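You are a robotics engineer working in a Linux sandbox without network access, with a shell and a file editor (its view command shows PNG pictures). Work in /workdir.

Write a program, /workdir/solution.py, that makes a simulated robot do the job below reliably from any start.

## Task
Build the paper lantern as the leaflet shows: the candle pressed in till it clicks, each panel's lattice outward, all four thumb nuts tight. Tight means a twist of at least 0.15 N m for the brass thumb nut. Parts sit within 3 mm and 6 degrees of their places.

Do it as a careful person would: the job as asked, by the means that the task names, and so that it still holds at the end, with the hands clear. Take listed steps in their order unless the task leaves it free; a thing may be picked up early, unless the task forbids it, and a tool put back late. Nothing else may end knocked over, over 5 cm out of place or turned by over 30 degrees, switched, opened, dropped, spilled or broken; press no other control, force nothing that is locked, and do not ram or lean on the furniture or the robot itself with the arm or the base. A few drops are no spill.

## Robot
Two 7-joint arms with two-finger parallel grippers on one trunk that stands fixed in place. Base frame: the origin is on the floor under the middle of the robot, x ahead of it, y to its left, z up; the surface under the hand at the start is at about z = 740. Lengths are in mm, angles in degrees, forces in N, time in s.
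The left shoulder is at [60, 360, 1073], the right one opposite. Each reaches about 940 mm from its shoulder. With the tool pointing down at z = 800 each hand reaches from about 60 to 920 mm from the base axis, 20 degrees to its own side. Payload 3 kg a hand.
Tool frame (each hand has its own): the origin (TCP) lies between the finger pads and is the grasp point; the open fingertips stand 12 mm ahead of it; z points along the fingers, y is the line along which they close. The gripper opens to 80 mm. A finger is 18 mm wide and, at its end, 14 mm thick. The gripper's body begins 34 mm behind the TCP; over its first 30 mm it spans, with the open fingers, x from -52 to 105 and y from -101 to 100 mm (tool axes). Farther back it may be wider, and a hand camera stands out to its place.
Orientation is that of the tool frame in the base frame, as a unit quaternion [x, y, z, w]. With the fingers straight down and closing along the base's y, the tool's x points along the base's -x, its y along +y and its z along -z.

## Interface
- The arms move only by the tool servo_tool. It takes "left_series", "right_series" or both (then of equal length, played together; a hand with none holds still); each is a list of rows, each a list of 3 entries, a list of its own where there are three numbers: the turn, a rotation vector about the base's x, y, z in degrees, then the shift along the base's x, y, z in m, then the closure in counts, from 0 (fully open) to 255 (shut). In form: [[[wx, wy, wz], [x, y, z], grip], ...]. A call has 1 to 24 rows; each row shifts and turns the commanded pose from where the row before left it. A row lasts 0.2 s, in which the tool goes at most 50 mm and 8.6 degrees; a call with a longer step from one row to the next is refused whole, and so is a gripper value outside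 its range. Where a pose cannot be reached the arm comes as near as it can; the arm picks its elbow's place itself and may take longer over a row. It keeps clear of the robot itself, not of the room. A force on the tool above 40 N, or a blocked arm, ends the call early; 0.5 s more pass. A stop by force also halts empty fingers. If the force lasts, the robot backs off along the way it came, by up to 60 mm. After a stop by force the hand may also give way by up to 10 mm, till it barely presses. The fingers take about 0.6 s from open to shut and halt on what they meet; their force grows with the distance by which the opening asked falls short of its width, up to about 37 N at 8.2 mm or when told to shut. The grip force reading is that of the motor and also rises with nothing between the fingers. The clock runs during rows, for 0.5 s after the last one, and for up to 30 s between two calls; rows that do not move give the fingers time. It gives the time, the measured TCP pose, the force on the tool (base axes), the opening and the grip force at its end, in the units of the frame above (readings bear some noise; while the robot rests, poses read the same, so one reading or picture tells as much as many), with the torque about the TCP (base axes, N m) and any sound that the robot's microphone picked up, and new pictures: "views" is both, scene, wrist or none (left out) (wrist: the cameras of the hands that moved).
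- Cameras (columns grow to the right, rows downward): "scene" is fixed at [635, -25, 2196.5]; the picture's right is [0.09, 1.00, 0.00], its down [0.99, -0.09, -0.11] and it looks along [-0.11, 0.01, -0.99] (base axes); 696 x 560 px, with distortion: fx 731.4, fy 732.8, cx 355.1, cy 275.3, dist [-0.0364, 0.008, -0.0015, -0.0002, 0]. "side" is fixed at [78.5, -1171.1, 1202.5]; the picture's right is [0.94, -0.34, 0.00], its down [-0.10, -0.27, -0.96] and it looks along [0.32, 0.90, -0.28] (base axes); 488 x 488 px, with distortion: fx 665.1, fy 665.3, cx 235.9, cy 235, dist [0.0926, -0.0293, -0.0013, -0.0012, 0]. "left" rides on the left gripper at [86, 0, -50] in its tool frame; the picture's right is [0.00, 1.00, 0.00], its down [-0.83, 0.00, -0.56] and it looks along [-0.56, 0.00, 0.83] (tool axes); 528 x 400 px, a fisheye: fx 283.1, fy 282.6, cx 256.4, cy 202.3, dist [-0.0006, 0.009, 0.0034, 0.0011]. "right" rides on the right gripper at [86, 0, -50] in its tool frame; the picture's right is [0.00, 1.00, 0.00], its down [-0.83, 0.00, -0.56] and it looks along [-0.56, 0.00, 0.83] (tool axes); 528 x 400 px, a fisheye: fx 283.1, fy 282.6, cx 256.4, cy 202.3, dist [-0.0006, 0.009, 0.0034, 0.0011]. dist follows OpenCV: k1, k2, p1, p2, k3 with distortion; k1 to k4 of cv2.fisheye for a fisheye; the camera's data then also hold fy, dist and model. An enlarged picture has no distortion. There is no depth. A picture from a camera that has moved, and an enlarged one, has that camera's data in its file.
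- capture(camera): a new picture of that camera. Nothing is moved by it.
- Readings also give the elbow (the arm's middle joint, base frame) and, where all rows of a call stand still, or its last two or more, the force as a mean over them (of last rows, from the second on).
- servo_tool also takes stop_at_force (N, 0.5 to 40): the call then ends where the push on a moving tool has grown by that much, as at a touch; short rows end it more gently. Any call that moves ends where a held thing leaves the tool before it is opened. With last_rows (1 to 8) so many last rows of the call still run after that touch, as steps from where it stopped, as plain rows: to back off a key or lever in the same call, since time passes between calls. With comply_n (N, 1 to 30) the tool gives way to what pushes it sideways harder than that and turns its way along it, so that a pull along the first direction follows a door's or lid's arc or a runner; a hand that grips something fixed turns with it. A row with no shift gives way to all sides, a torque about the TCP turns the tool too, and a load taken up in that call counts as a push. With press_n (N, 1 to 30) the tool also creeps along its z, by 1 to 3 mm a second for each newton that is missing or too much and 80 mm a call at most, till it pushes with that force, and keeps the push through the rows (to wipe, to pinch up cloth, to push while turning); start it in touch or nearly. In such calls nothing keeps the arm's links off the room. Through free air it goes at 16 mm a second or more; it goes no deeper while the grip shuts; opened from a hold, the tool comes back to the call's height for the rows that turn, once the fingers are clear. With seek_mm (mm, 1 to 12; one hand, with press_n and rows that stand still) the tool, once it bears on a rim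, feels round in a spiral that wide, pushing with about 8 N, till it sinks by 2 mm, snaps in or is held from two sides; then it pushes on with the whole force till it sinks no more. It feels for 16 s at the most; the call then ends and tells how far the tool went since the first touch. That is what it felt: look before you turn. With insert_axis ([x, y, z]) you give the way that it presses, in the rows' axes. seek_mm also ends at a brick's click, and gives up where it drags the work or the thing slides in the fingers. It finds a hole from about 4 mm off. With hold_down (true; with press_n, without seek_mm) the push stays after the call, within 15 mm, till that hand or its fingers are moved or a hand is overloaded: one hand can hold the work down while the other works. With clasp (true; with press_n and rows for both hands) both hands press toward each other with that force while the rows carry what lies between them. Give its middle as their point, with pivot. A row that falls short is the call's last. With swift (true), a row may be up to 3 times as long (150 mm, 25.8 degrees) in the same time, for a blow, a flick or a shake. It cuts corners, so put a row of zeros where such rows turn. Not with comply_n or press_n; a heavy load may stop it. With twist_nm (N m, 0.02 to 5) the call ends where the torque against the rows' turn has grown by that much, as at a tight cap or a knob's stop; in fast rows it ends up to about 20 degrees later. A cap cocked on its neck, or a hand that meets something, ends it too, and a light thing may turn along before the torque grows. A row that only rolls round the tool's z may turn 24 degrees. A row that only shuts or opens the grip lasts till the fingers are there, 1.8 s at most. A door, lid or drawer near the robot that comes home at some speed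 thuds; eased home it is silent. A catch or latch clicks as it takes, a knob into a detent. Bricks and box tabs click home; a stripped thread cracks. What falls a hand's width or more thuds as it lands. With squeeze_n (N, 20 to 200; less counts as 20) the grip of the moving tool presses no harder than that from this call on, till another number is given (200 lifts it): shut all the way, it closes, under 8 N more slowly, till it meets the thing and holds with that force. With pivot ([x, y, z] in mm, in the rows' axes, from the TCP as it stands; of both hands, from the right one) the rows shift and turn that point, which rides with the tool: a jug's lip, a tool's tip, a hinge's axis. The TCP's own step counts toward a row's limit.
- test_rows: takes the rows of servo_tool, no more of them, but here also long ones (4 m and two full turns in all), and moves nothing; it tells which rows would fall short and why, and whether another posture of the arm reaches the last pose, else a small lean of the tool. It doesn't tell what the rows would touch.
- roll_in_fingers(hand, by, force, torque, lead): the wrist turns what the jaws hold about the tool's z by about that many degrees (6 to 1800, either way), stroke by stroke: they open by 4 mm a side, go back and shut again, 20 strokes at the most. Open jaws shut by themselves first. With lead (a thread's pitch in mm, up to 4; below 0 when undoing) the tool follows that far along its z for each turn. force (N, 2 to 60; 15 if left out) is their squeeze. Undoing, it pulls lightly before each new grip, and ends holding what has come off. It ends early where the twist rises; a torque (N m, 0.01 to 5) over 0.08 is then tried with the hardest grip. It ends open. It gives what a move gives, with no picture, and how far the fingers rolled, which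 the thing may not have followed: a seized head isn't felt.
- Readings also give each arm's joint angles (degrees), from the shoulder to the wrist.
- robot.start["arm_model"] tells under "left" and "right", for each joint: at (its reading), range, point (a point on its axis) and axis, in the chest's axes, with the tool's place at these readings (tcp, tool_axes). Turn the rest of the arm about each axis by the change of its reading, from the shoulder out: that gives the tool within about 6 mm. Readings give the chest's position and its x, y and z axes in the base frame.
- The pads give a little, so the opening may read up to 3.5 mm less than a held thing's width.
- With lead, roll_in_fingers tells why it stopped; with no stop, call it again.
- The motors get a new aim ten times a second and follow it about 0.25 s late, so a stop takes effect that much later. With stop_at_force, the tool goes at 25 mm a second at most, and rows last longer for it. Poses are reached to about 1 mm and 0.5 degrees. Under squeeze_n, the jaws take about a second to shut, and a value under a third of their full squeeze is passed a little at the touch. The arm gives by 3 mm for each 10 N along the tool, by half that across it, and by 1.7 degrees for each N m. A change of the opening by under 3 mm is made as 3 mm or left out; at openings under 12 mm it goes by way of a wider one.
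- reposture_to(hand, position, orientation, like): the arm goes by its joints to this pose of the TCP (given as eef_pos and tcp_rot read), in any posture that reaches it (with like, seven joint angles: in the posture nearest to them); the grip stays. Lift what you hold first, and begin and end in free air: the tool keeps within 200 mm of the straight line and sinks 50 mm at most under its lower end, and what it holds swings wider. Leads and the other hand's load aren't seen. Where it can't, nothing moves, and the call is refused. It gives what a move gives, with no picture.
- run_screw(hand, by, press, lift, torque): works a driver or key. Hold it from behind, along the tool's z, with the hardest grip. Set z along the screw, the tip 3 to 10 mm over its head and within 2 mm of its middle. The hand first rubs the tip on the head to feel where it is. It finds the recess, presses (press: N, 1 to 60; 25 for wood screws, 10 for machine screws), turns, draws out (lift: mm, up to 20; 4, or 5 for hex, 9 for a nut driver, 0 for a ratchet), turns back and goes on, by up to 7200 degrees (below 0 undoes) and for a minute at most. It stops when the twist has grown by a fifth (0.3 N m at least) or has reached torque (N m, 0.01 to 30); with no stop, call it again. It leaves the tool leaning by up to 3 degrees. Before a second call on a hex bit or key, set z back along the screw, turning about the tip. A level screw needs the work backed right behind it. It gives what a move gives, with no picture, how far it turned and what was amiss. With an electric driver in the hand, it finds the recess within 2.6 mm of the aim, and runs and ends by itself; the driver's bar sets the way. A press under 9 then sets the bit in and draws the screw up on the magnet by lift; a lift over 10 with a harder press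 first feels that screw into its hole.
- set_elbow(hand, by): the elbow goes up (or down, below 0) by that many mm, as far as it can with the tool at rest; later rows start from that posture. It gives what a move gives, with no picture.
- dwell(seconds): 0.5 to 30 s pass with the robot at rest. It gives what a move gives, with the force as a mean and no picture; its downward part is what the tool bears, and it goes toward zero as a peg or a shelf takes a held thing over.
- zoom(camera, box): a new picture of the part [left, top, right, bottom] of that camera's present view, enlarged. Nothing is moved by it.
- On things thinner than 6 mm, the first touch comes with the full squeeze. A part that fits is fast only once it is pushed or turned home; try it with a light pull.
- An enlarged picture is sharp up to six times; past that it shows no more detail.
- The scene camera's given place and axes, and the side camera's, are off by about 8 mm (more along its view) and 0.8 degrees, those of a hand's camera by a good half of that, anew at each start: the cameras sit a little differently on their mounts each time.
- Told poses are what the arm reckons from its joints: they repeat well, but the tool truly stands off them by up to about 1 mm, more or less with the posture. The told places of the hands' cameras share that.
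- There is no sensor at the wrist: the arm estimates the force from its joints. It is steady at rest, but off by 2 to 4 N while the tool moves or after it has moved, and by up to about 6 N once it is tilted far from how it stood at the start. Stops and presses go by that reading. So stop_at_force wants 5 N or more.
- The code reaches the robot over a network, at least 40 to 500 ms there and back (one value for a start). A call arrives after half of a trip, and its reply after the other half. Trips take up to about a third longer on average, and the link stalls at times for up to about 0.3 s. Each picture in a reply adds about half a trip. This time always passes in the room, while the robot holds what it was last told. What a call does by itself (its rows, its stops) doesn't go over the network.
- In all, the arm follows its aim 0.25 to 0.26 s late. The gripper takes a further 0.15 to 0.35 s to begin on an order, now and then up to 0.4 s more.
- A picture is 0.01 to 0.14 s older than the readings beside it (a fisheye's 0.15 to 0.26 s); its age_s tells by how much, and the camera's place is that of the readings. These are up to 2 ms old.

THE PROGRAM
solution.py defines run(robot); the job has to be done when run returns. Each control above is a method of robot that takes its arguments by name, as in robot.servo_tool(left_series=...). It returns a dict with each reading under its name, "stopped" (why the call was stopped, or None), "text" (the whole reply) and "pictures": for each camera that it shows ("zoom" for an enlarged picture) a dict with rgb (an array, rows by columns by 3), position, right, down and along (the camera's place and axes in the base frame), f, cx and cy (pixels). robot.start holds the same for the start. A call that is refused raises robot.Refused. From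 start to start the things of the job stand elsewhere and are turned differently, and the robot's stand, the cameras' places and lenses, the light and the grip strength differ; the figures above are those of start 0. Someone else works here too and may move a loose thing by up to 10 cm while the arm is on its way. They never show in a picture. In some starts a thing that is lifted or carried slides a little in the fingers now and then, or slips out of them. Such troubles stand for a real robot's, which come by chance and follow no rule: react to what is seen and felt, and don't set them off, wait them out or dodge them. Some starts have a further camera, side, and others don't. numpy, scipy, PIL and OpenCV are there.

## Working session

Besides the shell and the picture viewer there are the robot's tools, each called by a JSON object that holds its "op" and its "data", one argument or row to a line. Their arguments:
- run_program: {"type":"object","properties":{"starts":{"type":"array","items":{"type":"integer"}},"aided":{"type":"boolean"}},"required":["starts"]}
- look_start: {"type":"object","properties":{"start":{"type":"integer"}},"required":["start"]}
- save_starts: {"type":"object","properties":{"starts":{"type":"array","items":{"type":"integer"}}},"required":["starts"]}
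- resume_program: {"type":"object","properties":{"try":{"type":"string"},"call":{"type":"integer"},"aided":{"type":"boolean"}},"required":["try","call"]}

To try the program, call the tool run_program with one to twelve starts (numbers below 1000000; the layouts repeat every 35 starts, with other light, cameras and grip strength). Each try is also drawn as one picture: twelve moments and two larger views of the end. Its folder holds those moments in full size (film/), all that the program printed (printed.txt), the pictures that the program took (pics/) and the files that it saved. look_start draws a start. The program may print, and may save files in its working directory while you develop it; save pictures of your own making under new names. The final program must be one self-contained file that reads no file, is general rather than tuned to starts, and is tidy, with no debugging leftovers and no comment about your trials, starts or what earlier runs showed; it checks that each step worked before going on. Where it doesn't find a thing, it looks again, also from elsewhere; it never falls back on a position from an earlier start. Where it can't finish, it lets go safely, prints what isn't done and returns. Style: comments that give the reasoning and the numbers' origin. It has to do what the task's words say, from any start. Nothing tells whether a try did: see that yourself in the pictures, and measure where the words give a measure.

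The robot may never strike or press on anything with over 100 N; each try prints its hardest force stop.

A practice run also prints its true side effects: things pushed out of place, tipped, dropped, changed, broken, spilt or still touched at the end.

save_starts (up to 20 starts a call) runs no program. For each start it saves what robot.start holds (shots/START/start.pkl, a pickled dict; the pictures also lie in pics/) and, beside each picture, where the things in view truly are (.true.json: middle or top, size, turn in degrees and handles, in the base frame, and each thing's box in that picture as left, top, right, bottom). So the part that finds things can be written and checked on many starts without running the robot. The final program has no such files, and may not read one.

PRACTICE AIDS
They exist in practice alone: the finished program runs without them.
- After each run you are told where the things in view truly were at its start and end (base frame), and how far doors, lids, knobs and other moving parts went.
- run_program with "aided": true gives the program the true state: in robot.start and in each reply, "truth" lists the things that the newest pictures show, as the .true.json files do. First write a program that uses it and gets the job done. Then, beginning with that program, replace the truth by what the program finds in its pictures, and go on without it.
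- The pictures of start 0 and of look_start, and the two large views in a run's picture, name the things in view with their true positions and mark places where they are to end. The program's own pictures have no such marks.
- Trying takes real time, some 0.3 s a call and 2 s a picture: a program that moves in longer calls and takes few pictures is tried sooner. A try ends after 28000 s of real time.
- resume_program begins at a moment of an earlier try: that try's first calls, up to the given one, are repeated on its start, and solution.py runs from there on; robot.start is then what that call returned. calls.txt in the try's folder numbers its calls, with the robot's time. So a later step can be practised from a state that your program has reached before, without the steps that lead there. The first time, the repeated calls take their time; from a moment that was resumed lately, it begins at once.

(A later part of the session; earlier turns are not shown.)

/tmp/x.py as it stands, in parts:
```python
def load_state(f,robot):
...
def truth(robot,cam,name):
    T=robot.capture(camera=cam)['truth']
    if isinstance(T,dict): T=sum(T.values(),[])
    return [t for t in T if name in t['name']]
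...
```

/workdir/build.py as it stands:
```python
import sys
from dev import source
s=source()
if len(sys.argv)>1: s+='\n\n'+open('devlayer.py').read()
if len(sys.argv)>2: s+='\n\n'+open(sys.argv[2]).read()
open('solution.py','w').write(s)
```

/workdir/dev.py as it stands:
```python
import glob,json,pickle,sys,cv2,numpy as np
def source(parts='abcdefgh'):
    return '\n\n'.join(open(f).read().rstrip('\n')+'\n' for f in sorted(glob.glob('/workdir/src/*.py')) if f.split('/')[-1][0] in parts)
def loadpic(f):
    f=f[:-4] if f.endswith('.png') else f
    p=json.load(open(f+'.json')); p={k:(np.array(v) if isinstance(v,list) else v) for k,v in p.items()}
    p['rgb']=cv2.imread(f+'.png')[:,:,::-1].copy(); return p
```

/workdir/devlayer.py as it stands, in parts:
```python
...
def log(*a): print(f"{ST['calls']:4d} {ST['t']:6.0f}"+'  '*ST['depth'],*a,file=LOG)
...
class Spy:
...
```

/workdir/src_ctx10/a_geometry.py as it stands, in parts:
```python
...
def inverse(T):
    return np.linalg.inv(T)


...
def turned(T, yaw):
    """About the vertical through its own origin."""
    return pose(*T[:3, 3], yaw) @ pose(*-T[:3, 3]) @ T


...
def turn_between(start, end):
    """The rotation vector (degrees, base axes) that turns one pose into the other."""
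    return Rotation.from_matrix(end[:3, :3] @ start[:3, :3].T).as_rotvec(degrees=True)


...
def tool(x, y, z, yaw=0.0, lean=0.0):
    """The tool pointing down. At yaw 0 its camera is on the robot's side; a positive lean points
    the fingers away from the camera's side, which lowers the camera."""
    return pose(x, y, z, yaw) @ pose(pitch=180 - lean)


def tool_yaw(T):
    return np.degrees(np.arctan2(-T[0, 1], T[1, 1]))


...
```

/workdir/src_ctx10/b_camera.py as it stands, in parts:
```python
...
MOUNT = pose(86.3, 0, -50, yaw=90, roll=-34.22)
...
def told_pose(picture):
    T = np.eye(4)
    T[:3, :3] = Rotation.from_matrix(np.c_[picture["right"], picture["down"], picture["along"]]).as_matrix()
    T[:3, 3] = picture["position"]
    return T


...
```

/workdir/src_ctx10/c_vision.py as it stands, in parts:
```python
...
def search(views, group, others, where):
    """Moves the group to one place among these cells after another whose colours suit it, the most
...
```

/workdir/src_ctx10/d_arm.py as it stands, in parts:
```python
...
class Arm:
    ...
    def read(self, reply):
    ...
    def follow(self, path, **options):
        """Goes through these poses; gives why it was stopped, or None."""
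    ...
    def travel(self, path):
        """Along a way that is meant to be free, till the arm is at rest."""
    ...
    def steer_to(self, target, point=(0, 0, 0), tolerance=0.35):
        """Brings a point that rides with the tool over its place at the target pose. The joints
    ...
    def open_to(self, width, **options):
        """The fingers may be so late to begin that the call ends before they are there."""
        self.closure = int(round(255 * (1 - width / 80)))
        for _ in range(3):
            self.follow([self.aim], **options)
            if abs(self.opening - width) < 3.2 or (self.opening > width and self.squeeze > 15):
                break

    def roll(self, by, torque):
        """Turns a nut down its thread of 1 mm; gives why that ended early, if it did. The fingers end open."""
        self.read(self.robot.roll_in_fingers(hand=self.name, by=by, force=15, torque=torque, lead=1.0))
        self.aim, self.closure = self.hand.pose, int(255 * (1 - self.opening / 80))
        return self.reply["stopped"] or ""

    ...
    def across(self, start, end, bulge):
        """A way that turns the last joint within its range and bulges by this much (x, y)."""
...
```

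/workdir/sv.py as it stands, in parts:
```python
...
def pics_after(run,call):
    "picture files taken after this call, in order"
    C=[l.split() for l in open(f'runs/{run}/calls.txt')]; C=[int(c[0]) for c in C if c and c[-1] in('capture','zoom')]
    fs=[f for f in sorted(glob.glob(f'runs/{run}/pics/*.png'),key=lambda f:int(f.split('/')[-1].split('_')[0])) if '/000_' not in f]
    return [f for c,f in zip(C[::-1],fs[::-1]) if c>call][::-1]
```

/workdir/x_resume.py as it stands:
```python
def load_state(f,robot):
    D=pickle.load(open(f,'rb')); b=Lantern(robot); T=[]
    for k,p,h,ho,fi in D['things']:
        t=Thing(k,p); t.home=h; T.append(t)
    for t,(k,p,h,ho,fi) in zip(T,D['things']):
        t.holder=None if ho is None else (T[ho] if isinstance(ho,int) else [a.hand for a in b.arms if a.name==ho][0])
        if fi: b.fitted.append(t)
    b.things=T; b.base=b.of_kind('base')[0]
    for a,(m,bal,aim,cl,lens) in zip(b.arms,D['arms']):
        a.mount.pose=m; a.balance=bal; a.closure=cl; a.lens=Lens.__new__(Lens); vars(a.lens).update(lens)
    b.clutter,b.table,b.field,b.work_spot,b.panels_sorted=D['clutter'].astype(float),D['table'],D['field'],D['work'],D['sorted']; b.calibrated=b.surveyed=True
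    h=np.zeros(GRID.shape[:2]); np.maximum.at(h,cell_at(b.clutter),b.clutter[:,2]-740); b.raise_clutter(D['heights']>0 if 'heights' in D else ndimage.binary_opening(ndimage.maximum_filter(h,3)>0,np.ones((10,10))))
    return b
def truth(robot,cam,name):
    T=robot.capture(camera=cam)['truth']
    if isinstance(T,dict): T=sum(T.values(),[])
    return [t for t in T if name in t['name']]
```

View /workdir/m.png

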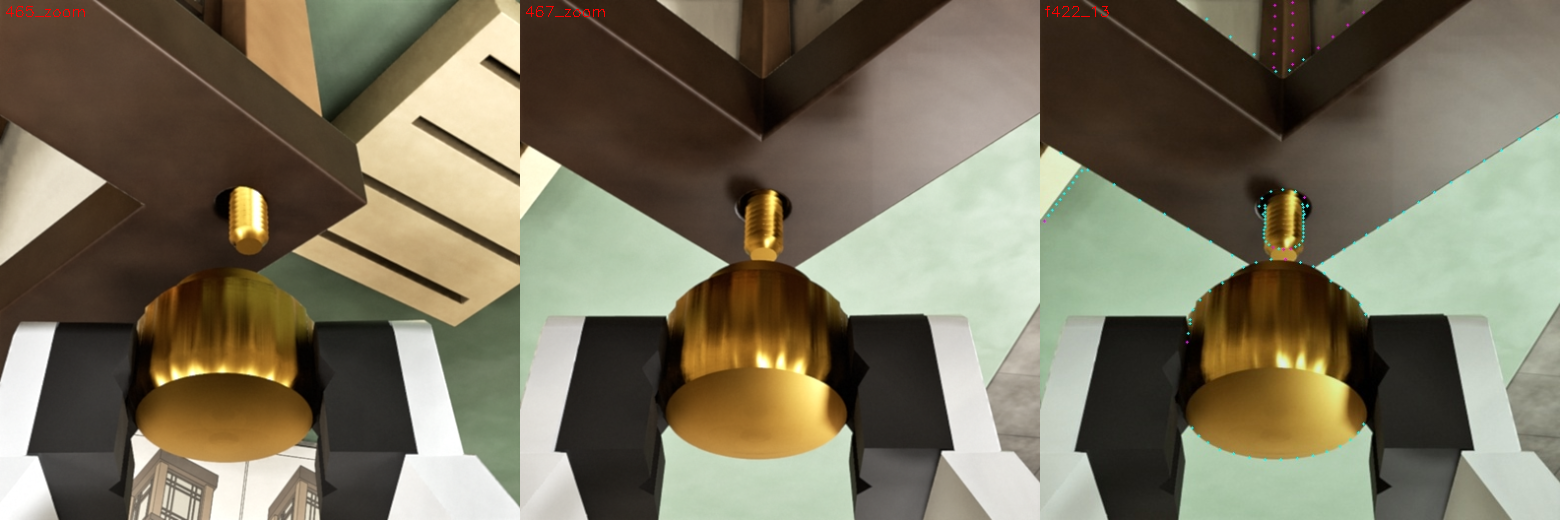

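```bash
cd /workdir; cat > t_nut.py <<'E'
import glob,re,sys
for f in sorted(sum([glob.glob(f'runs/{r}_start*/log.txt') for r in sys.argv[1:]],[])):
    L=open(f).read().split('\n'); cur=None; out=[]
    for l in L:
        if '> lower' in l and ' nut(' in l and '914.0' in l.split('seat')[1]:
            cur=[l.split('lower')[1].split()[0][0]]; out.append(cur)
        elif '> fit_nut' in l or '> look_for' in l: cur=None
        elif cur is not None:
            if 'sink_to' in l: cur.append('g%.1f'%(float(l.split('=>')[1])-5))
            elif 'stud:' in l: cur.append('s'+re.search(r'stud:([\d.]+) \| stud\((\S+ \S+)',l).expand(r'\1(\2)'))
            elif ' steer ' in l and not any(c[0]=='g' for c in cur): m=re.search(r'miss \[\s*(\S+)\s+(\S+)',l); cur.append('m%.1f'%(float(m[1])**2+float(m[2])**2)**.5+' st'+l.split()[-1])
            elif ' steer ' in l: q=float(l.split('q7')[1].split()[0]); cur.append('q%d'%q) if abs(q+45)>110 else 0
            elif ' roll ' in l: m=re.search(r'roll (.*?) (-?[\d.]+) (\d+) \[',l); cur.append('R'+('' if m[1]=='None' else m[1].split()[1][:4]+':')+str(int(float(m[2]))))
            elif 'twist' in l: cur.append('T'+l.split()[-1])
            elif '!!' in l: cur.append('!!')
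    for c in out: print(f.split('/')[1].replace('_start',':'),*c)
E
python3 t_nut.py 035 044
```

```text
035:19 r s0.93(-1.4 -0.4) m0.4 st431 g5.1 R720 q100 R720 q101 R720 Rtwis:311 T0.10 Rtwis:185 T0.15
035:19 r s1.00(0.4 0.3) m0.2 st314 g5.5 R720 R720 R720 R720 T0.31
035:19 l s0.68(-1.5 -0.4) m0.3 st567 g4.9 R720 R720 Rtwis:687 T0.14
035:19 r s0.91(-0.8 0.3) m0.7 st456 g5.2 R720 R720 R720 R720 T0.14 R720 T0.04 R720 T0.25
035:22 r s0.85(-1.3 1.0) m0.2 st363 g5.0 R720 R720 R720 R681 q109 T0.08 Rtwis:195 T0.23
035:22 r s0.98(0.9 -0.7) m0.6 st480 g4.8 R720 R720 R720 Rtwis:12 T0.18
035:22 r s0.92(-1.3 -0.5) m0.3 st365 g5.1 R720 R720 R720 Rtwis:27 T0.11
035:22 r s0.72(-0.3 0.2) m0.5 st483 g5.2 R720 R720 R720 Rtwis:63 T0.07 R720 q81 T0.28
035:23 l s0.86(-1.3 0.0) m0.7 st294 g4.4 R720 R720 R720 R720 T0.17
035:23 r s0.69(0.4 -0.1) m0.4 st605 g7.7 g7.2 g5.2 R720 R720 R720 Rtwis:11 T0.15
035:23 r s0.90(-1.0 0.5) m0.1 st620 g5.5 R720 q108 R720 q108 R720 q109 Rtwis:272 T0.21
035:23 r s0.83(-0.1 0.0) m0.3 st506 g5.2 R720 R720 R720 R720 T0.23
035:26 r s1.00(0.8 -0.7) m0.3 st465 g4.9 R720 R720 R720 R720 T0.36
035:26 l s0.89(0.3 -0.9) m0.6 st411 g5.2 R720 q-167 R720 q-167 R720 q-168 R440 T0.16
035:26 r s0.98(0.1 -0.9) m0.2 st346 g4.8 R720 R720 R720 R720 T0.21
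035:26 r s0.71(0.8 -0.6) m0.9 st351 g6.5 g6.6 g6.4 g6.3 Rgrip:110 !!
035:26 r s1.00(-0.9 -1.2) m0.9 st348 g5.2 R720 R720 R720 Rtwis:138 T0.10
035:31 r s0.95(-0.2 -1.8) m0.3 st512 g4.6 R720 R720 R720 R720 T0.13 Rtwis:231 q69 T0.18
035:31 r s1.00(-0.3 -0.4) m0.1 st607 g4.9 R720 q102 R720 q102 R720 q102 R720 q109 T0.20
035:38 r s0.98(-0.5 0.9) m0.3 st434 g5.2 R720 R720 R720 Rtwis:22 T0.23
035:38 r s0.97(0.3 -0.2) m1.0 st423 g5.2 R720 R720 R720 Rtwis:12 T0.42
035:38 r s1.00(-1.3 1.3) m0.3 st540 g5.3 R720 R720 R720 Rtwis:2 T0.39
035:47 r s0.84(-0.9 -0.1) m0.6 st329 g5.2 R720 R720 R720 Rtwis:60 T0.25
035:47 r s0.77(-0.5 0.6) m0.4 st446 g5.3 R720 R720 R720 Rtwis:28 T0.23
035:47 r s0.83(-0.6 -0.3) m0.3 st462 g7.3 g5.2 R720 R720 R720 Rtwis:305 T0.10 Rtwis:198 T0.16
035:47 r s0.74(0.1 -0.1) m0.3 st349 g7.4 g5.2 R720 R720 R720 R550 T0.07 Rtwis:30 T0.22
035:49 r !! !!
035:49 r s1.00(-1.0 -0.8) m0.9 st606 g5.1 R720 q95 R720 q97 R720 q98 R657 T0.19
035:49 r s0.98(1.1 -1.3) m0.4 st518 g4.9 R720 R720 R720 Rtwis:11 T0.20
035:49 r !! !!
035:53 r s0.90(1.1 -0.6) m0.3 st504 g5.2 R720 R720 R720 Rtwis:12 T0.28
035:53 r s0.97(-0.6 0.8) m0.3 st620 g5.5 R720 R720 R720 Rtwis:11 T0.45
035:53 r s0.86(-1.1 0.7) m0.3 st606 g5.4 R720 R720 Rtwis:704 T0.34
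035:53 r s0.98(-0.7 -0.1) m0.4 st487 g5.5 R720 R720 R720 Rtwis:11 T0.30
035:69 r s0.79(-0.5 -0.9) m0.3 st598 g5.4 R720 R720 R720 Rtwis:40 T0.12
035:69 r s0.97(-1.0 -0.1) m0.4 st508 g5.6 R720 R720 R720 Rtwis:21 T0.13
035:69 r s0.96(-0.8 0.8) m0.2 st621 g5.5 R720 R720 R720 Rtwis:11 T0.20
035:69 l s0.98(-0.9 0.4) m0.1 st375 g5.2 R720 R720 R720 Rtwis:22 T0.10 Rtwis:64 T0.26
044:74 r s0.57(0.1 -0.0) m0.3 st585 g7.0 g7.3 g5.0 R720 R720 R720 q118 Rtwis:401 T0.10
044:74 r s0.98(1.1 0.2) m0.3 st469 g5.0 R720 q118 R720 R720 R720 q118 T0.16 !!
044:74 r s0.98(-0.8 0.4) m0.3 st496 g5.1 R720 R720 R720 Rtwis:231 T0.12
044:74 r s0.98(-1.5 0.3) m0.1 st608 g4.9 R720 R720 R720 R720 T0.03 R720 T-0.06 R720 T0.16
044:75 r s0.93(0.2 -0.9) m0.3 st381 g5.2 R720 R720 R720 R720 T0.25
044:75 r s1.00(-0.3 -1.6) m0.2 st499 g5.2 R720 R720 R720 R720 T0.26
044:75 r s0.98(-1.3 0.9) m0.7 st519 g5.2 R720 R720 R720 R700 T0.13 R720 T0.28
044:75 l s0.75(-1.2 -0.4) m0.5 st579 g5.2 R720 R720 R720 Rtwis:495 T0.25
044:76 r s0.88(-0.5 -0.6) m0.1 st378 g5.2 R720 !!
044:76 r s0.90(0.3 -0.6) m0.3 st495 g5.0 R720 R720 R720 Rtwis:11 T0.26
044:76 r s0.73(-0.9 0.4) m0.4 st501 g5.3 R720 R720 R720 Rtwis:11 T0.26
044:76 r s0.94(-1.3 0.0) m1.0 st386 g5.3 R720 R720 R720 Rtwis:1 T0.41
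044:77 r s0.64(0.4 0.3) m0.5 st570 g6.9 g6.6 g6.7 g6.8 g6.6 g6.9 Rgrip:160 !!
044:77 r s0.97(-1.2 -1.1) m0.3 st572 g5.1 R720 q118 R720 R720 q118 Rtwis:21 T0.22
044:77 r s0.89(-1.4 -0.7) m0.8 st453 g5.2 R720 R720 R720 Rtwis:11 T0.17
044:77 r s0.97(0.6 -0.8) m0.1 st483 g4.8 R720 R720 R720 Rtwis:11 T0.18
044:78 r s0.98(-1.0 -1.0) m1.1 st606 g7.0 g6.7 g4.6 R720 R720 R720 Rtwis:11 T0.28
044:78 r s0.96(-0.4 -0.6) m0.2 st489 g4.8 R720 q118 R720 R720 Rtwis:2 T0.27
044:78 r s0.88(-0.6 -1.4) m0.3 st623 g4.8 R720 q119 R720 R720 q119 Rtwis:11 T0.26
044:78 r s0.90(0.4 -1.2) m0.2 st506 g4.8 R720 R720 R720 Rtwis:110 T0.22
044:79 r s0.90(-0.5 -1.2) m0.7 st550 g4.9 R720 q118 R720 R720 q118 R701 q118 T0.03 Rtwis:701 T0.12
044:79 r s0.94(0.2 -1.2) m0.3 st431 g4.8 R720 R720 R720 R720 T0.16
044:79 l s0.89(-0.2 -0.9) m0.7 st498 g5.2 R720 q-208 R720 R720 q-208 R521 q-208 T0.06 Rtwis:175 T0.16 !!
044:79 r !!
044:79 r !! !!
044:80 r s0.87(-0.3 0.2) m0.9 st374 g4.5 R720 q118 Rarm:0 q118 T0.00 Rarm:0 q118 T-0.00 Rarm:0 q118 T0.00 Rarm:0 q118 T0.01 Rarm:0 q118 T-0.00 Rarm:0 q118 T0.01 !!
044:81 r s0.94(0.8 0.8) m0.3 st342 g4.7 R720 q118 Rarm:0 q118 T-0.00 Rarm:0 q118 T0.00 Rarm:0 q118 T-0.01 Rarm:0 q118 T0.00 Rarm:0 q118 T0.00 Rarm:0 q118 T0.01 !!
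044:81 r s0.96(-1.3 -0.5) m0.4 st458 g4.4 R720 R720 R720 R720 T0.24
044:81 r s0.96(-1.8 0.6) m0.1 st466 g4.5 R720 R720 R720 R720 T0.17
044:81 r s0.73(0.7 -0.8) m0.3 st350 g6.6 g4.7 R720 R720 R720 R691 T0.15 Rtwis:304 T0.19
044:83 r s0.98(-0.1 -0.1) m0.3 st319 g4.7 R720 R720 R720 Rtwis:144 T0.25
044:83 r s0.98(-0.1 -0.7) m0.3 st416 g4.4 R720 R720 R720 Rtwis:47 T0.17
044:83 r !! !!
044:83 r !! !!
044:83 r s1.00(-0.7 -0.6) m0.4 st430 g4.6 R720 q118 R720 R720 q118 R521 q118 T0.01 Rtwis:164 T0.23
044:84 r s0.91(-0.2 0.1) m0.7 st604 g5.2 R720 q119 R720 R720 q118 Rtwis:108 T0.36
044:84 r s0.78(0.7 0.2) m0.2 st520 g5.4 R720 R720 R720 Rtwis:11 T0.51
044:84 r s0.91(-0.6 0.5) m0.0 st630 g5.3 R720 R720 R720 Rtwis:2 T0.47
044:84 r !! !!
044:84 r s0.71(-1.0 -0.1) m0.4 st489 g5.2 R720 R720 R720 Rtwis:2 T0.30
```

```bash
cd /workdir; python3 - <<'E'
from sv import *
for run,call in (('044_start80',388),('044_start79',0),):
    if not call:
        L=[l for l in open(f'runs/{run}/log.txt') if ' roll ' in l]; call=int(L[9].split()[0])-8
    fs=pics_after(run,call)[:7]
    for f in fs:
        p=loadpic(f); T=told_pose(p)@inverse(MOUNT); print(f,T[:3,3],round(tool_yaw(T),1))
E
grep -n "roll\|steer" runs/044_start79/log.txt | sed -n '/roll/,$p' | sed -n 1,34p | cut -c1-170
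```

```text
runs/044_start80/pics/443_zoom.png [366.83 -25.91 936.88] -90.4
runs/044_start80/pics/449_zoom.png [366.11 -26.84 930.32] -122.3
runs/044_start80/pics/470_zoom.png [366.13 -26.85 930.31] -122.3
runs/044_start80/pics/491_zoom.png [366.15 -26.76 930.31] -122.3
runs/044_start80/pics/511_zoom.png [366.26 -26.77 930.31] -122.3
runs/044_start80/pics/532_zoom.png [366.26 -26.77 930.31] -122.3
runs/044_start80/pics/553_zoom.png [366.25 -26.76 930.31] -122.3
runs/044_start79/pics/614_zoom.png [478.46 -39.51 935.97] 140.9
runs/044_start79/pics/619_zoom.png [481.39 -40.06 928.31] -117.1
runs/044_start79/pics/624_zoom.png [480.4  -39.29 927.95] 141.4
runs/044_start79/pics/629_zoom.png [481.38 -40.04 929.73] 70.2
runs/044_start79/pics/651_zoom.png [474.25 -41.45 932.17] -155.2
runs/044_start79/pics/674_zoom.png [ 482.34  -38.97 1000.08] -74.6
runs/044_start79/pics/676_zoom.png [ 487.93   -7.84 1021.09] -103.5
421: 417    755     roll None 720.0 5 [460.1, 127.3, 937.2] F [1.9, -0.7, 0.7] T [0.13, 0.16, 0.17] None
423: 420    760     steer 2 miss [ 0.39 -0.41 -2.4 ] lag [ 0.11  0.92 -4.69] q7 118.8 -76 stretch 547
424: 421    820     roll None 720.0 6 [459.5, 127.6, 930.8] F [1.8, -1.0, 0.7] T [0.12, 0.15, 0.23] None
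426: 423    823     steer 1 miss [-0.37  0.2  -0.3 ] lag [ 0.17  0.25 -0.11] q7 -79.9 -76 stretch 546
427: 424    867     roll None 720.0 5 [459.3, 127.9, 929.0] F [1.6, -0.5, 0.0] T [0.09, 0.18, 0.1] None
429: 427    872     steer 2 miss [-0.11 -0.03  1.1 ] lag [0.04 1.36 1.46] q7 118.9 -76 stretch 548
430: 428    944     roll None 701.0 6 [461.3, 129.1, 928.9] F [2.0, -1.9, 0.5] T [0.36, 0.13, 0.21] None
432: 431    946     steer 2 miss [-0.51  0.17  0.1 ] lag [-1.52  0.31  0.62] q7 118.8 -76 stretch 546
435: 449   1037     roll the twist at the wrist rose to the torque asked for 701.0 7 [461.8, 128.2, 930.0] F [1.8, -0.1, 0.0] T [0.0, 0.12, 0.14] None
437: 452   1040     steer 2 miss [ 0.2  -0.19  0.  ] lag [-0.03  0.22 -0.17] q7 -80.3 -76 stretch 547
453: 488   1102     steer 1 miss [-0.54 -0.26 -0.19] lag [ 0.32 -0.65  0.31] q7 -22.1 -31 stretch 673
463: 499   1122       steer 2 miss [-0.26  0.01 -0.7 ] lag [-0.32  0.11  0.07] q7 -56.2 -61 stretch 431
468: 501   1174     roll None 720.0 6 [387.3, 34.4, 936.7] F [2.2, -0.5, 0.1] T [-0.01, 0.19, 0.15] None
470: 503   1175     steer 1 miss [-0.29  0.16 -0.3 ] lag [ 0.55  0.2  -0.08] q7 -56.7 -61 stretch 429
471: 504   1227     roll None 720.0 6 [387.2, 33.7, 928.1] F [3.2, -1.3, 0.0] T [0.24, 0.31, 0.21] None
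473: 508   1230     steer 3 miss [ 0.28 -0.44 -0.6 ] lag [-0.34 -0.   -0.9 ] q7 -57.2 -61 stretch 428
474: 509   1283     roll None 720.0 6 [387.8, 33.2, 927.8] F [3.4, -0.4, -0.2] T [0.05, 0.43, 0.08] None
476: 511   1284     steer 1 miss [-0.32  0.06 -0.3 ] lag [ 0.19  0.31 -0.2 ] q7 -57.9 -61 stretch 429
477: 512   1342     roll None 720.0 6 [387.2, 34.3, 929.2] F [2.9, -1.3, 0.4] T [0.16, 0.49, 0.15] None
479: 515   1344     steer 2 miss [-0.5   0.26 -0.3 ] lag [ 0.02 -0.12 -0.31] q7 -57.6 -61 stretch 428
490: 541   1376     steer 1 miss [0.11 0.53 0.41] lag [0.28 1.34 0.54] q7 14.7 9 stretch 677
500: 556   1398       steer 6 miss [ 0.48  0.57 -0.34] lag [0.43 1.82 0.5 ] q7 12.5 5 stretch 498
505: 558   1442     roll None 720.0 5 [479.1, -39.6, 935.6] F [0.1, 0.2, -0.7] T [0.0, 0.12, -0.03] None
507: 562   1448     steer 3 miss [0.27 0.25 0.5 ] lag [ 1.28 -2.14 -1.83] q7 -208.7 5 stretch 499
508: 563   1508     roll None 720.0 6 [482.0, -39.9, 927.5] F [0.5, -0.3, 0.0] T [0.21, 0.12, -0.22] None
510: 566   1512     steer 2 miss [ 0.38 -0.23 -0.2 ] lag [ 0.27 -0.36 -1.22] q7 18.5 5 stretch 498
511: 567   1555     roll None 720.0 5 [480.9, -39.2, 927.8] F [0.8, 2.1, -0.5] T [-0.22, 0.14, 0.05] None
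513: 571   1560     steer 3 miss [-0.34  0.13 -0.1 ] lag [ 0.73 -0.7   1.08] q7 -208.6 5 stretch 499
514: 572   1623     roll None 521.0 7 [482.0, -40.0, 929.8] F [0.6, -0.1, 0.6] T [-0.09, 0.21, -0.05] None
516: 575   1626     steer 2 miss [ 0.23  0.09 -0.1 ] lag [1.44 0.05 0.46] q7 -208.6 5 stretch 498
519: 593   1677     roll the twist at the wrist rose to the torque asked for 175.0 4 [474.9, -41.2, 931.7] F [0.4, -0.1, 1.0] T [0.01, 0.2, 0.21] None
521: 597   1683     steer 3 miss [-0.37  0.09 -0.3 ] lag [ 1.95  3.13 -1.68] q7 38.8 5 stretch 497
556: 640   1755     steer 1 miss [ 0.09 -0.04 -1.32] lag [ 0.44  1.84 -1.18] q7 -44.8 -42 stretch 445
```

```bash
cd /workdir; n=$(grep -n "> tighten" runs/044_start74/log.txt | tail -1 | cut -d: -f1); tail -n +$((n-3)) runs/044_start74/log.txt | cut -c1-190 | head -34; ls runs/044_start74/step* | tail -20 | xargs -n1 basename | tr '\n' ' '; cat e21.py | head -30
```

```text
 616   1816       touch stopped in row 8 (  F [-0.5, -0.7, 0.4] T [0.08, -0.25, 0.02] o 22.8
 616   1816       sink_to right (581.1 92.5 928.3|-76.4 0.0 180.0) 6 => 9.93
 616   1816     lower => True
 616   1816   > tighten  right nut(580.6 93.4 914.0|88.6 0.0 0.0)
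 617   1865     roll None 720.0 6 [580.5, 92.1, 936.4] F [-1.4, 0.8, 0.4] T [0.11, -0.17, -0.06] None
 618   1865     fit 1 nut:0.96 | nut(0.7 -0.6 -1.9|-0.0 0.0 0.0) 
 619   1867     steer 1 miss [ 0.52 -0.11 -0.1 ] lag [ 0.21 -0.55  0.07] q7 -53.2 -63 stretch 605
 620   1918     roll None 720.0 6 [580.5, 92.5, 927.1] F [-1.3, -0.3, 1.5] T [0.17, -0.2, 0.05] None
 621   1918     fit 1 nut:0.96 | nut(0.3 -0.2 -1.6|-0.0 0.0 0.0) 
 623   1922     steer 2 miss [ 0.06  0.54 -0.8 ] lag [ 0.06  0.99 -0.59] q7 -53.2 -63 stretch 606
 624   1973     roll None 720.0 6 [580.6, 92.0, 929.1] F [-0.2, -0.7, 2.3] T [0.23, -0.32, -0.06] None
 625   1973     fit 1 nut:1.00 | nut(-0.1 -0.0 -1.6|-0.0 0.0 0.0) 
 628   1977     steer 3 miss [-0.4   0.17  0.  ] lag [ 0.51 -0.04 -0.13] q7 -52.8 -63 stretch 606
 629   2035     roll None 720.0 6 [581.1, 91.4, 929.3] F [0.3, 0.5, 1.9] T [0.05, -0.08, -0.03] None
 630   2035     fit 1 nut:0.97 | nut(1.6 -0.7 -0.7|-0.0 0.0 0.0) 
 632   2038     steer 2 miss [ 0.01  0.06 -0.4 ] lag [-0.21  0.46 -0.66] q7 -53.4 -63 stretch 605
 639   2047     shut 23.4 26.9
 649   2058     twist  right => 0.03
 650   2117     roll None 720.0 6 [581.7, 90.6, 929.7] F [0.4, 0.6, 0.1] T [-0.02, -0.06, -0.08] None
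 651   2117     fit 1 nut:0.95 | nut(0.3 -0.5 -0.3|-0.0 0.0 0.0) 
 652   2120     steer 1 miss [ 0.41  0.08 -0.2 ] lag [-0.21 -0.13 -0.26] q7 -53.2 -63 stretch 604
 659   2129     shut 23.2 27.6
 669   2140     twist  right => -0.06
 670   2200     roll None 720.0 6 [582.6, 90.8, 929.5] F [-1.1, -1.5, 0.6] T [0.17, -0.1, 0.02] None
 671   2200     fit 1 nut:0.91 | nut(1.0 -0.1 -0.5|-0.0 0.0 0.0) 
 674   2205     steer 3 miss [-0.03 -0.22  0.2 ] lag [-0.01  0.57  0.23] q7 -53.6 -63 stretch 605
 681   2215     shut 23.1 26.9
 691   2226     twist  right => 0.16
 691   2226   > finish  right nut(582.8 89.6 913.5|-31.4 0.0 0.0) seat(580.6 93.4 914.0|88.6 0.0 0.0)
 691   2226     > release  right nut(582.8 89.6 913.5|-31.4 0.0 0.0) seat(580.6 93.4 914.0|88.6 0.0 0.0)
 694   2229     fit 1 nut:0.98 frame:1.00 | base(2.8 -0.2 -0.5|-0.8 0.0 0.0) nut(-3.5 -2.4 -0.5|-0.8 0.0 0.0) 
 695   2234 end base(500.4 71.7 740.0|-32.2 0.0 0.0)
 695   2234 end post stand(749.8 -197.0 740.0|-13.3 0.0 0.0)
 695   2234 end post(481.8 153.3 770.0|-121.6 0.0 0.0)
step127.pkl step158.pkl step181.pkl step211.pkl step239.pkl step271.pkl step297.pkl step326.pkl step349.pkl step368.pkl step43.pkl step430.pkl step484.pkl step536.pkl step599.pkl step89.pkl def tr(robot,cam,name,n=None):
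    L=truth(robot,cam,name); L=[t for t in L if n is None or np.linalg.norm(np.subtract(t['centre'][:2],n[:2]))<140]
    print(ST['calls'],'  truth',[(t['centre'],t['yaw'],t.get('tilt'),t['foot_top_z']) for t in L]); return L
def run(robot):
    b=load_state('/workdir/runs/042_start22/flat.pkl',Spy(robot)); a=b.arms[1]
    p=[p for p in b.of_kind('panel') if p.holder is None][0]
    def st(s): print(s,pp(a.hand.pose),a.reply['left_ft_force'],a.reply['stopped'],np.round(a.joints)); tr(robot,'left','paper panel',a.aim[:2,3])
    stand=b.of_kind('panel stand')[0]
    side=stand.pose@pose(67.5,0,0,90)   # origin on the side, +y into the stand
    g=side@pose(0,-8-64.5)
    flat=pose(*p.middle()[:2],TABLE,yaw_of(p.pose)); flat=min((flat,turned(flat,180)),key=lambda T:np.linalg.norm(turn_between(T,g)))
    G=pose(0,-52,4.5)@tool(0,0,12,90)
    print(pp(flat),pp(g),a.wrist_turn(flat@G),a.wrist_turn(g@G),room(a,flat@G,70,b.obstacles(p)))
    G=pose(0,52,4.5)@tool(0,0,12,90)
    print(pp(flat),pp(g),a.wrist_turn(flat@G),a.wrist_turn(g@G),room(a,flat@G,70,b.obstacles(p)),room(a,g@G,70,b.obstacles(p)))
    a.open_to(70); b.go(a,raised(flat@G,30)); a.sink_to(raised(flat@G,-3),6)
    a.follow([raised(a.aim,-1.5)]*2); st('press')
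    z=a.aim[2,3]-(flat@G)[2,3]
    v1=pose(40,10)@flat; v2=pose(*v1[:3,3],yaw_of(g))
    path=[raised(T@G,z) for A,B in((flat,v1),(v1,v2),(v2,g)) for T in [between(A,B,k/n) for n in [int(max(distance(A,B)/6,np.linalg.norm(turn_between(A,B))/4))+1] for k in range(1,n+1)]]
    for k in range(0,len(path),10):
        s=a.follow(path[k:k+10]); st('drag')
        if s: return
    b.rise(a,120); st('up')
    p.place=g@inverse(flat)@p.place; print(pp(p.pose),b.measure([a.zoom(p.corners(),20)],p,10),pp(p.pose),p.middle()); dump(b,'drag.pkl'); print(ST['calls'])
```

```bash
cd /workdir; cat > e22.py <<'E'
def run(robot):
    b=load_state('/workdir/runs/044_start80/step370.pkl',Spy(robot)); a=b.arms[0]; a.closure=255
    home=tool(*a.aim[:2,3],930,tool_yaw(a.aim))
    def tr():
        L=truth(robot,'right','nut'); L=[t for t in L if np.linalg.norm(np.subtract(t['centre'][:2],home[:2,3]))<20]; print(L)
    def steps(tag,n=9,by=-4):
        R=[]
        for _ in range(n):
            a.follow([turned(a.aim,by)]); l=turn_between(a.aim,a.hand.pose)[2]; q=a.joints[6]; t=a.torque[2]
            T=told_pose(robot.capture(camera='right')['pictures']['right'])@inverse(MOUNT) if _ in(3,n-1) else None
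            R.append((t,l,q,np.nan if T is None else turn_between(a.aim,T)[2]))
        R=np.array(R); print(tag,'\n T',R[:,0],'\n lag',R[:,1],'\n dq',np.diff(R[:,2]),'\n cam',R[[3,-1],3])
    def back():
        a.open_to(37); a.travel(a.across(a.aim,home,np.zeros(2))); a.steer_to(home,tolerance=.6); print('q',a.joints,tool_yaw(a.hand.pose))
    print(a.roll(720,.25),tool_yaw(a.aim),a.joints); tr(); back()
    print('rest',[robot.dwell(seconds=.5)['right_ft_torque'][2] for _ in range(4)])
    steps('air'); back(); a.open_to(0,squeeze_n=200); steps('loose'); back()
    for k in range(2):
        print(a.roll(720,.25),tool_yaw(a.aim),a.joints); back()
    tr(); steps('air'); back(); a.open_to(0,squeeze_n=200); steps('tight',18); back(); tr()
    a.open_to(0,squeeze_n=200); steps('tight2',9); back(); tr(); print(ST['calls'])
E
cat x_resume.py e22.py > /tmp/x.py; python3 build.py dev /tmp/x.py
```

```text
(no output)
```

{"op": "resume_program", "data": {
  "try": "044_start80",
  "call": 394,
  "aided": true
}}

```text
start 80: the program ran to its end; ended at 1042 s after 103 calls; force stops 0; side effects: none; picture: runs/045_start80/film.png
truly, at the start (base frame, mm): lantern base middle [728.0, 43.0, 760.0], turned 178.0 degrees; lantern post middle [660.0, -104.0, 835.0], turned 10.0 degrees; paper panel middle [548.0, 252.0, 812.0], turned -107.0 degrees; lantern post middle [670.0, -163.0, 835.0], turned -80.0 degrees; paper panel middle [591.0, 238.0, 812.0], turned -107.0 degrees; lantern post middle [729.0, -153.0, 835.0], turned 100.0 degrees; paper panel middle [625.0, 228.0, 812.0], turned -107.0 degrees; lantern post middle [719.0, -94.0, 835.0], turned -170.0 degrees; paper panel middle [667.0, 214.0, 812.0], turned -107.0 degrees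; lantern top frame middle [589.0, 454.0, 747.0], turned -22.0 degrees; candle middle [568.0, 74.0, 758.0], turned 0.0 degrees; brass thumb nut middle [680.0, -392.0, 748.0], turned 91.0 degrees; brass thumb nut middle [764.0, -264.0, 748.0], turned -169.0 degrees; brass thumb nut middle [617.0, -295.0, 748.0], turned -143.0 degrees; brass thumb nut middle [501.0, -203.0, 748.0], turned -19.0 degrees; panel stand middle [608.0, 233.0, 753.0], turned -107.0 degrees
truly, at the end (base frame, mm): lantern base middle [451.0, -26.0, 760.0], turned 136.0 degrees; lantern post middle [452.0, -111.0, 837.0], turned 46.0 degrees; paper panel middle [409.0, 15.0, 834.0], turned -134.0 degrees; lantern post middle [366.0, -27.0, 837.0], turned -48.0 degrees; paper panel middle [493.0, 17.0, 834.0], turned 136.0 degrees; lantern post middle [536.0, -26.0, 837.0], turned 136.0 degrees; paper panel middle [494.0, -68.0, 834.0], turned 45.0 degrees; lantern post middle [450.0, 59.0, 837.0], turned -134.0 degrees; paper panel middle [409.0, -70.0, 834.0], turned -44.0 degrees; lantern top frame middle [451.0, -26.0, 907.0], turned -45.0 degrees; candle middle [451.0, -26.0, 800.0], turned 55.0 degrees; brass thumb nut middle [366.0, -27.0, 922.0], turned 144.0 degrees; brass thumb nut middle [764.0, -264.0, 748.0], turned -169.0 degrees; brass thumb nut middle [617.0, -295.0, 748.0], turned -143.0 degrees; brass thumb nut middle [501.0, -203.0, 748.0], turned -19.0 degrees; post stand middle [694.0, -128.0, 754.0], turned -80.0 degrees
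 -89.5949112071514 [-30.1, -16.9, 78.8, 144.3, 25.6, 42.1, 118.2]
[{'name': 'brass thumb nut', 'centre': [366.0, -28.0, 926.0], 'size': [24.0, 24.0, 17.0], 'yaw': 166.0, 'tilt': 0, 'foot_top_z': [918.0, 935.0]}]
q [-5.2, -4.8, 53.1, 145.7, 6.7, 37.3, -47.5] 90.00017193857624
rest [-0.14, -0.14, -0.14, -0.14]
air 
 T [-0.07 -0.05 -0.06 -0.05 -0.11 -0.1  -0.07 -0.05 -0.08] 
 lag [-0.3  -0.19 -0.18 -0.17 -0.27 -0.09 -0.31 -0.42 -0.26] 
 dq [3.9 3.9 4.  4.2 3.7 4.3 3.8 3.9] 
 cam [-0.13 -0.22]
q [-3.5, -4.6, 51.3, 145.7, 6.3, 37.3, -47.3] 90.00017193857624
loose 
 T [-0.16 -0.09 -0.06 -0.02 -0.08 -0.05 -0.06 -0.06 -0.09] 
 lag [ 0.03 -0.03 -0.09 -0.1  -0.11 -0.15 -0.16 -0.01 -0.26] 
 dq [4.1 4.  4.  4.  3.1 4.1 3.9 4.2] 
 cam [-0.05 -0.19]
q [-6.1, -4.9, 54.0, 145.7, 6.7, 37.2, -47.3] 89.83786138229313
 -89.99914029679938 [-33.3, -16.2, 82.2, 144.7, 25.9, 40.6, 118.4]
q [-7.6, -5.2, 55.6, 145.6, 7.1, 37.5, -48.0] 90.16208130496294
the twist at the wrist rose to the torque asked for -19.453093502540206 [-12.0, -5.1, 60.0, 145.8, 8.3, 37.1, 60.7]
q [-1.0, -4.4, 48.8, 145.6, 5.3, 37.4, -46.7] 90.16208162922307
[{'name': 'brass thumb nut', 'centre': [366.0, -27.0, 922.0], 'size': [24.0, 24.0, 17.0], 'yaw': 149.0, 'tilt': 0, 'foot_top_z': [914.0, 931.0]}]
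air 
 T [ 0.03  0.01 -0.01 -0.02 -0.1  -0.1  -0.1  -0.19 -0.18] 
 lag [-0.05 -0.03 -0.09 -0.26 -0.21 -0.15 -0.06 -0.01 -0.26] 
 dq [3.9 4.1 4.2 3.9 3.9 4.  3.9 4.2] 
 cam [-0.17 -0.17]
q [0.7, -4.4, 47.2, 145.7, 5.2, 37.3, -46.4] 90.08098358224557
tight 
 T [-0.03  0.02 -0.02 -0.09  0.07  0.14  0.07  0.07 -0.02  0.08  0.08  0.    0.27  0.34  0.3   0.25  0.16  0.11] 
 lag [ 0.27  0.13  0.14  0.15  0.3   0.33  0.51  0.4   0.1   0.25  0.36 -0.07  0.63  0.39  0.44  0.33  0.21  0.25] 
 dq [4.1 4.  3.9 3.7 4.1 3.8 4.2 4.2 3.9 3.9 3.4 3.3 4.3 3.8 4.1 4.1 4. ] 
 cam [0.19 0.24]
q [-1.4, -4.4, 49.3, 145.6, 5.3, 37.5, -46.4] 89.83791901929587
[{'name': 'brass thumb nut', 'centre': [366.0, -27.0, 922.0], 'size': [24.0, 24.0, 17.0], 'yaw': 145.0, 'tilt': 0, 'foot_top_z': [914.0, 931.0]}]
tight2 
 T [ 0.21  0.11  0.11 -0.02  0.02  0.14  0.18  0.04  0.03] 
 lag [ 0.51  0.3   0.39 -0.1   0.14  0.33  0.67  0.4   0.35] 
 dq [4.1 4.  4.4 3.8 3.9 3.5 4.3 3.9] 
 cam [-0.01  0.35]
q [0.2, -4.4, 47.7, 145.6, 5.0, 37.5, -46.1] 89.91918859849746
[{'name': 'brass thumb nut', 'centre': [366.0, -27.0, 922.0], 'size': [24.0, 24.0, 17.0], 'yaw': 144.0, 'tilt': 0, 'foot_top_z': [914.0, 931.0]}]
85
```

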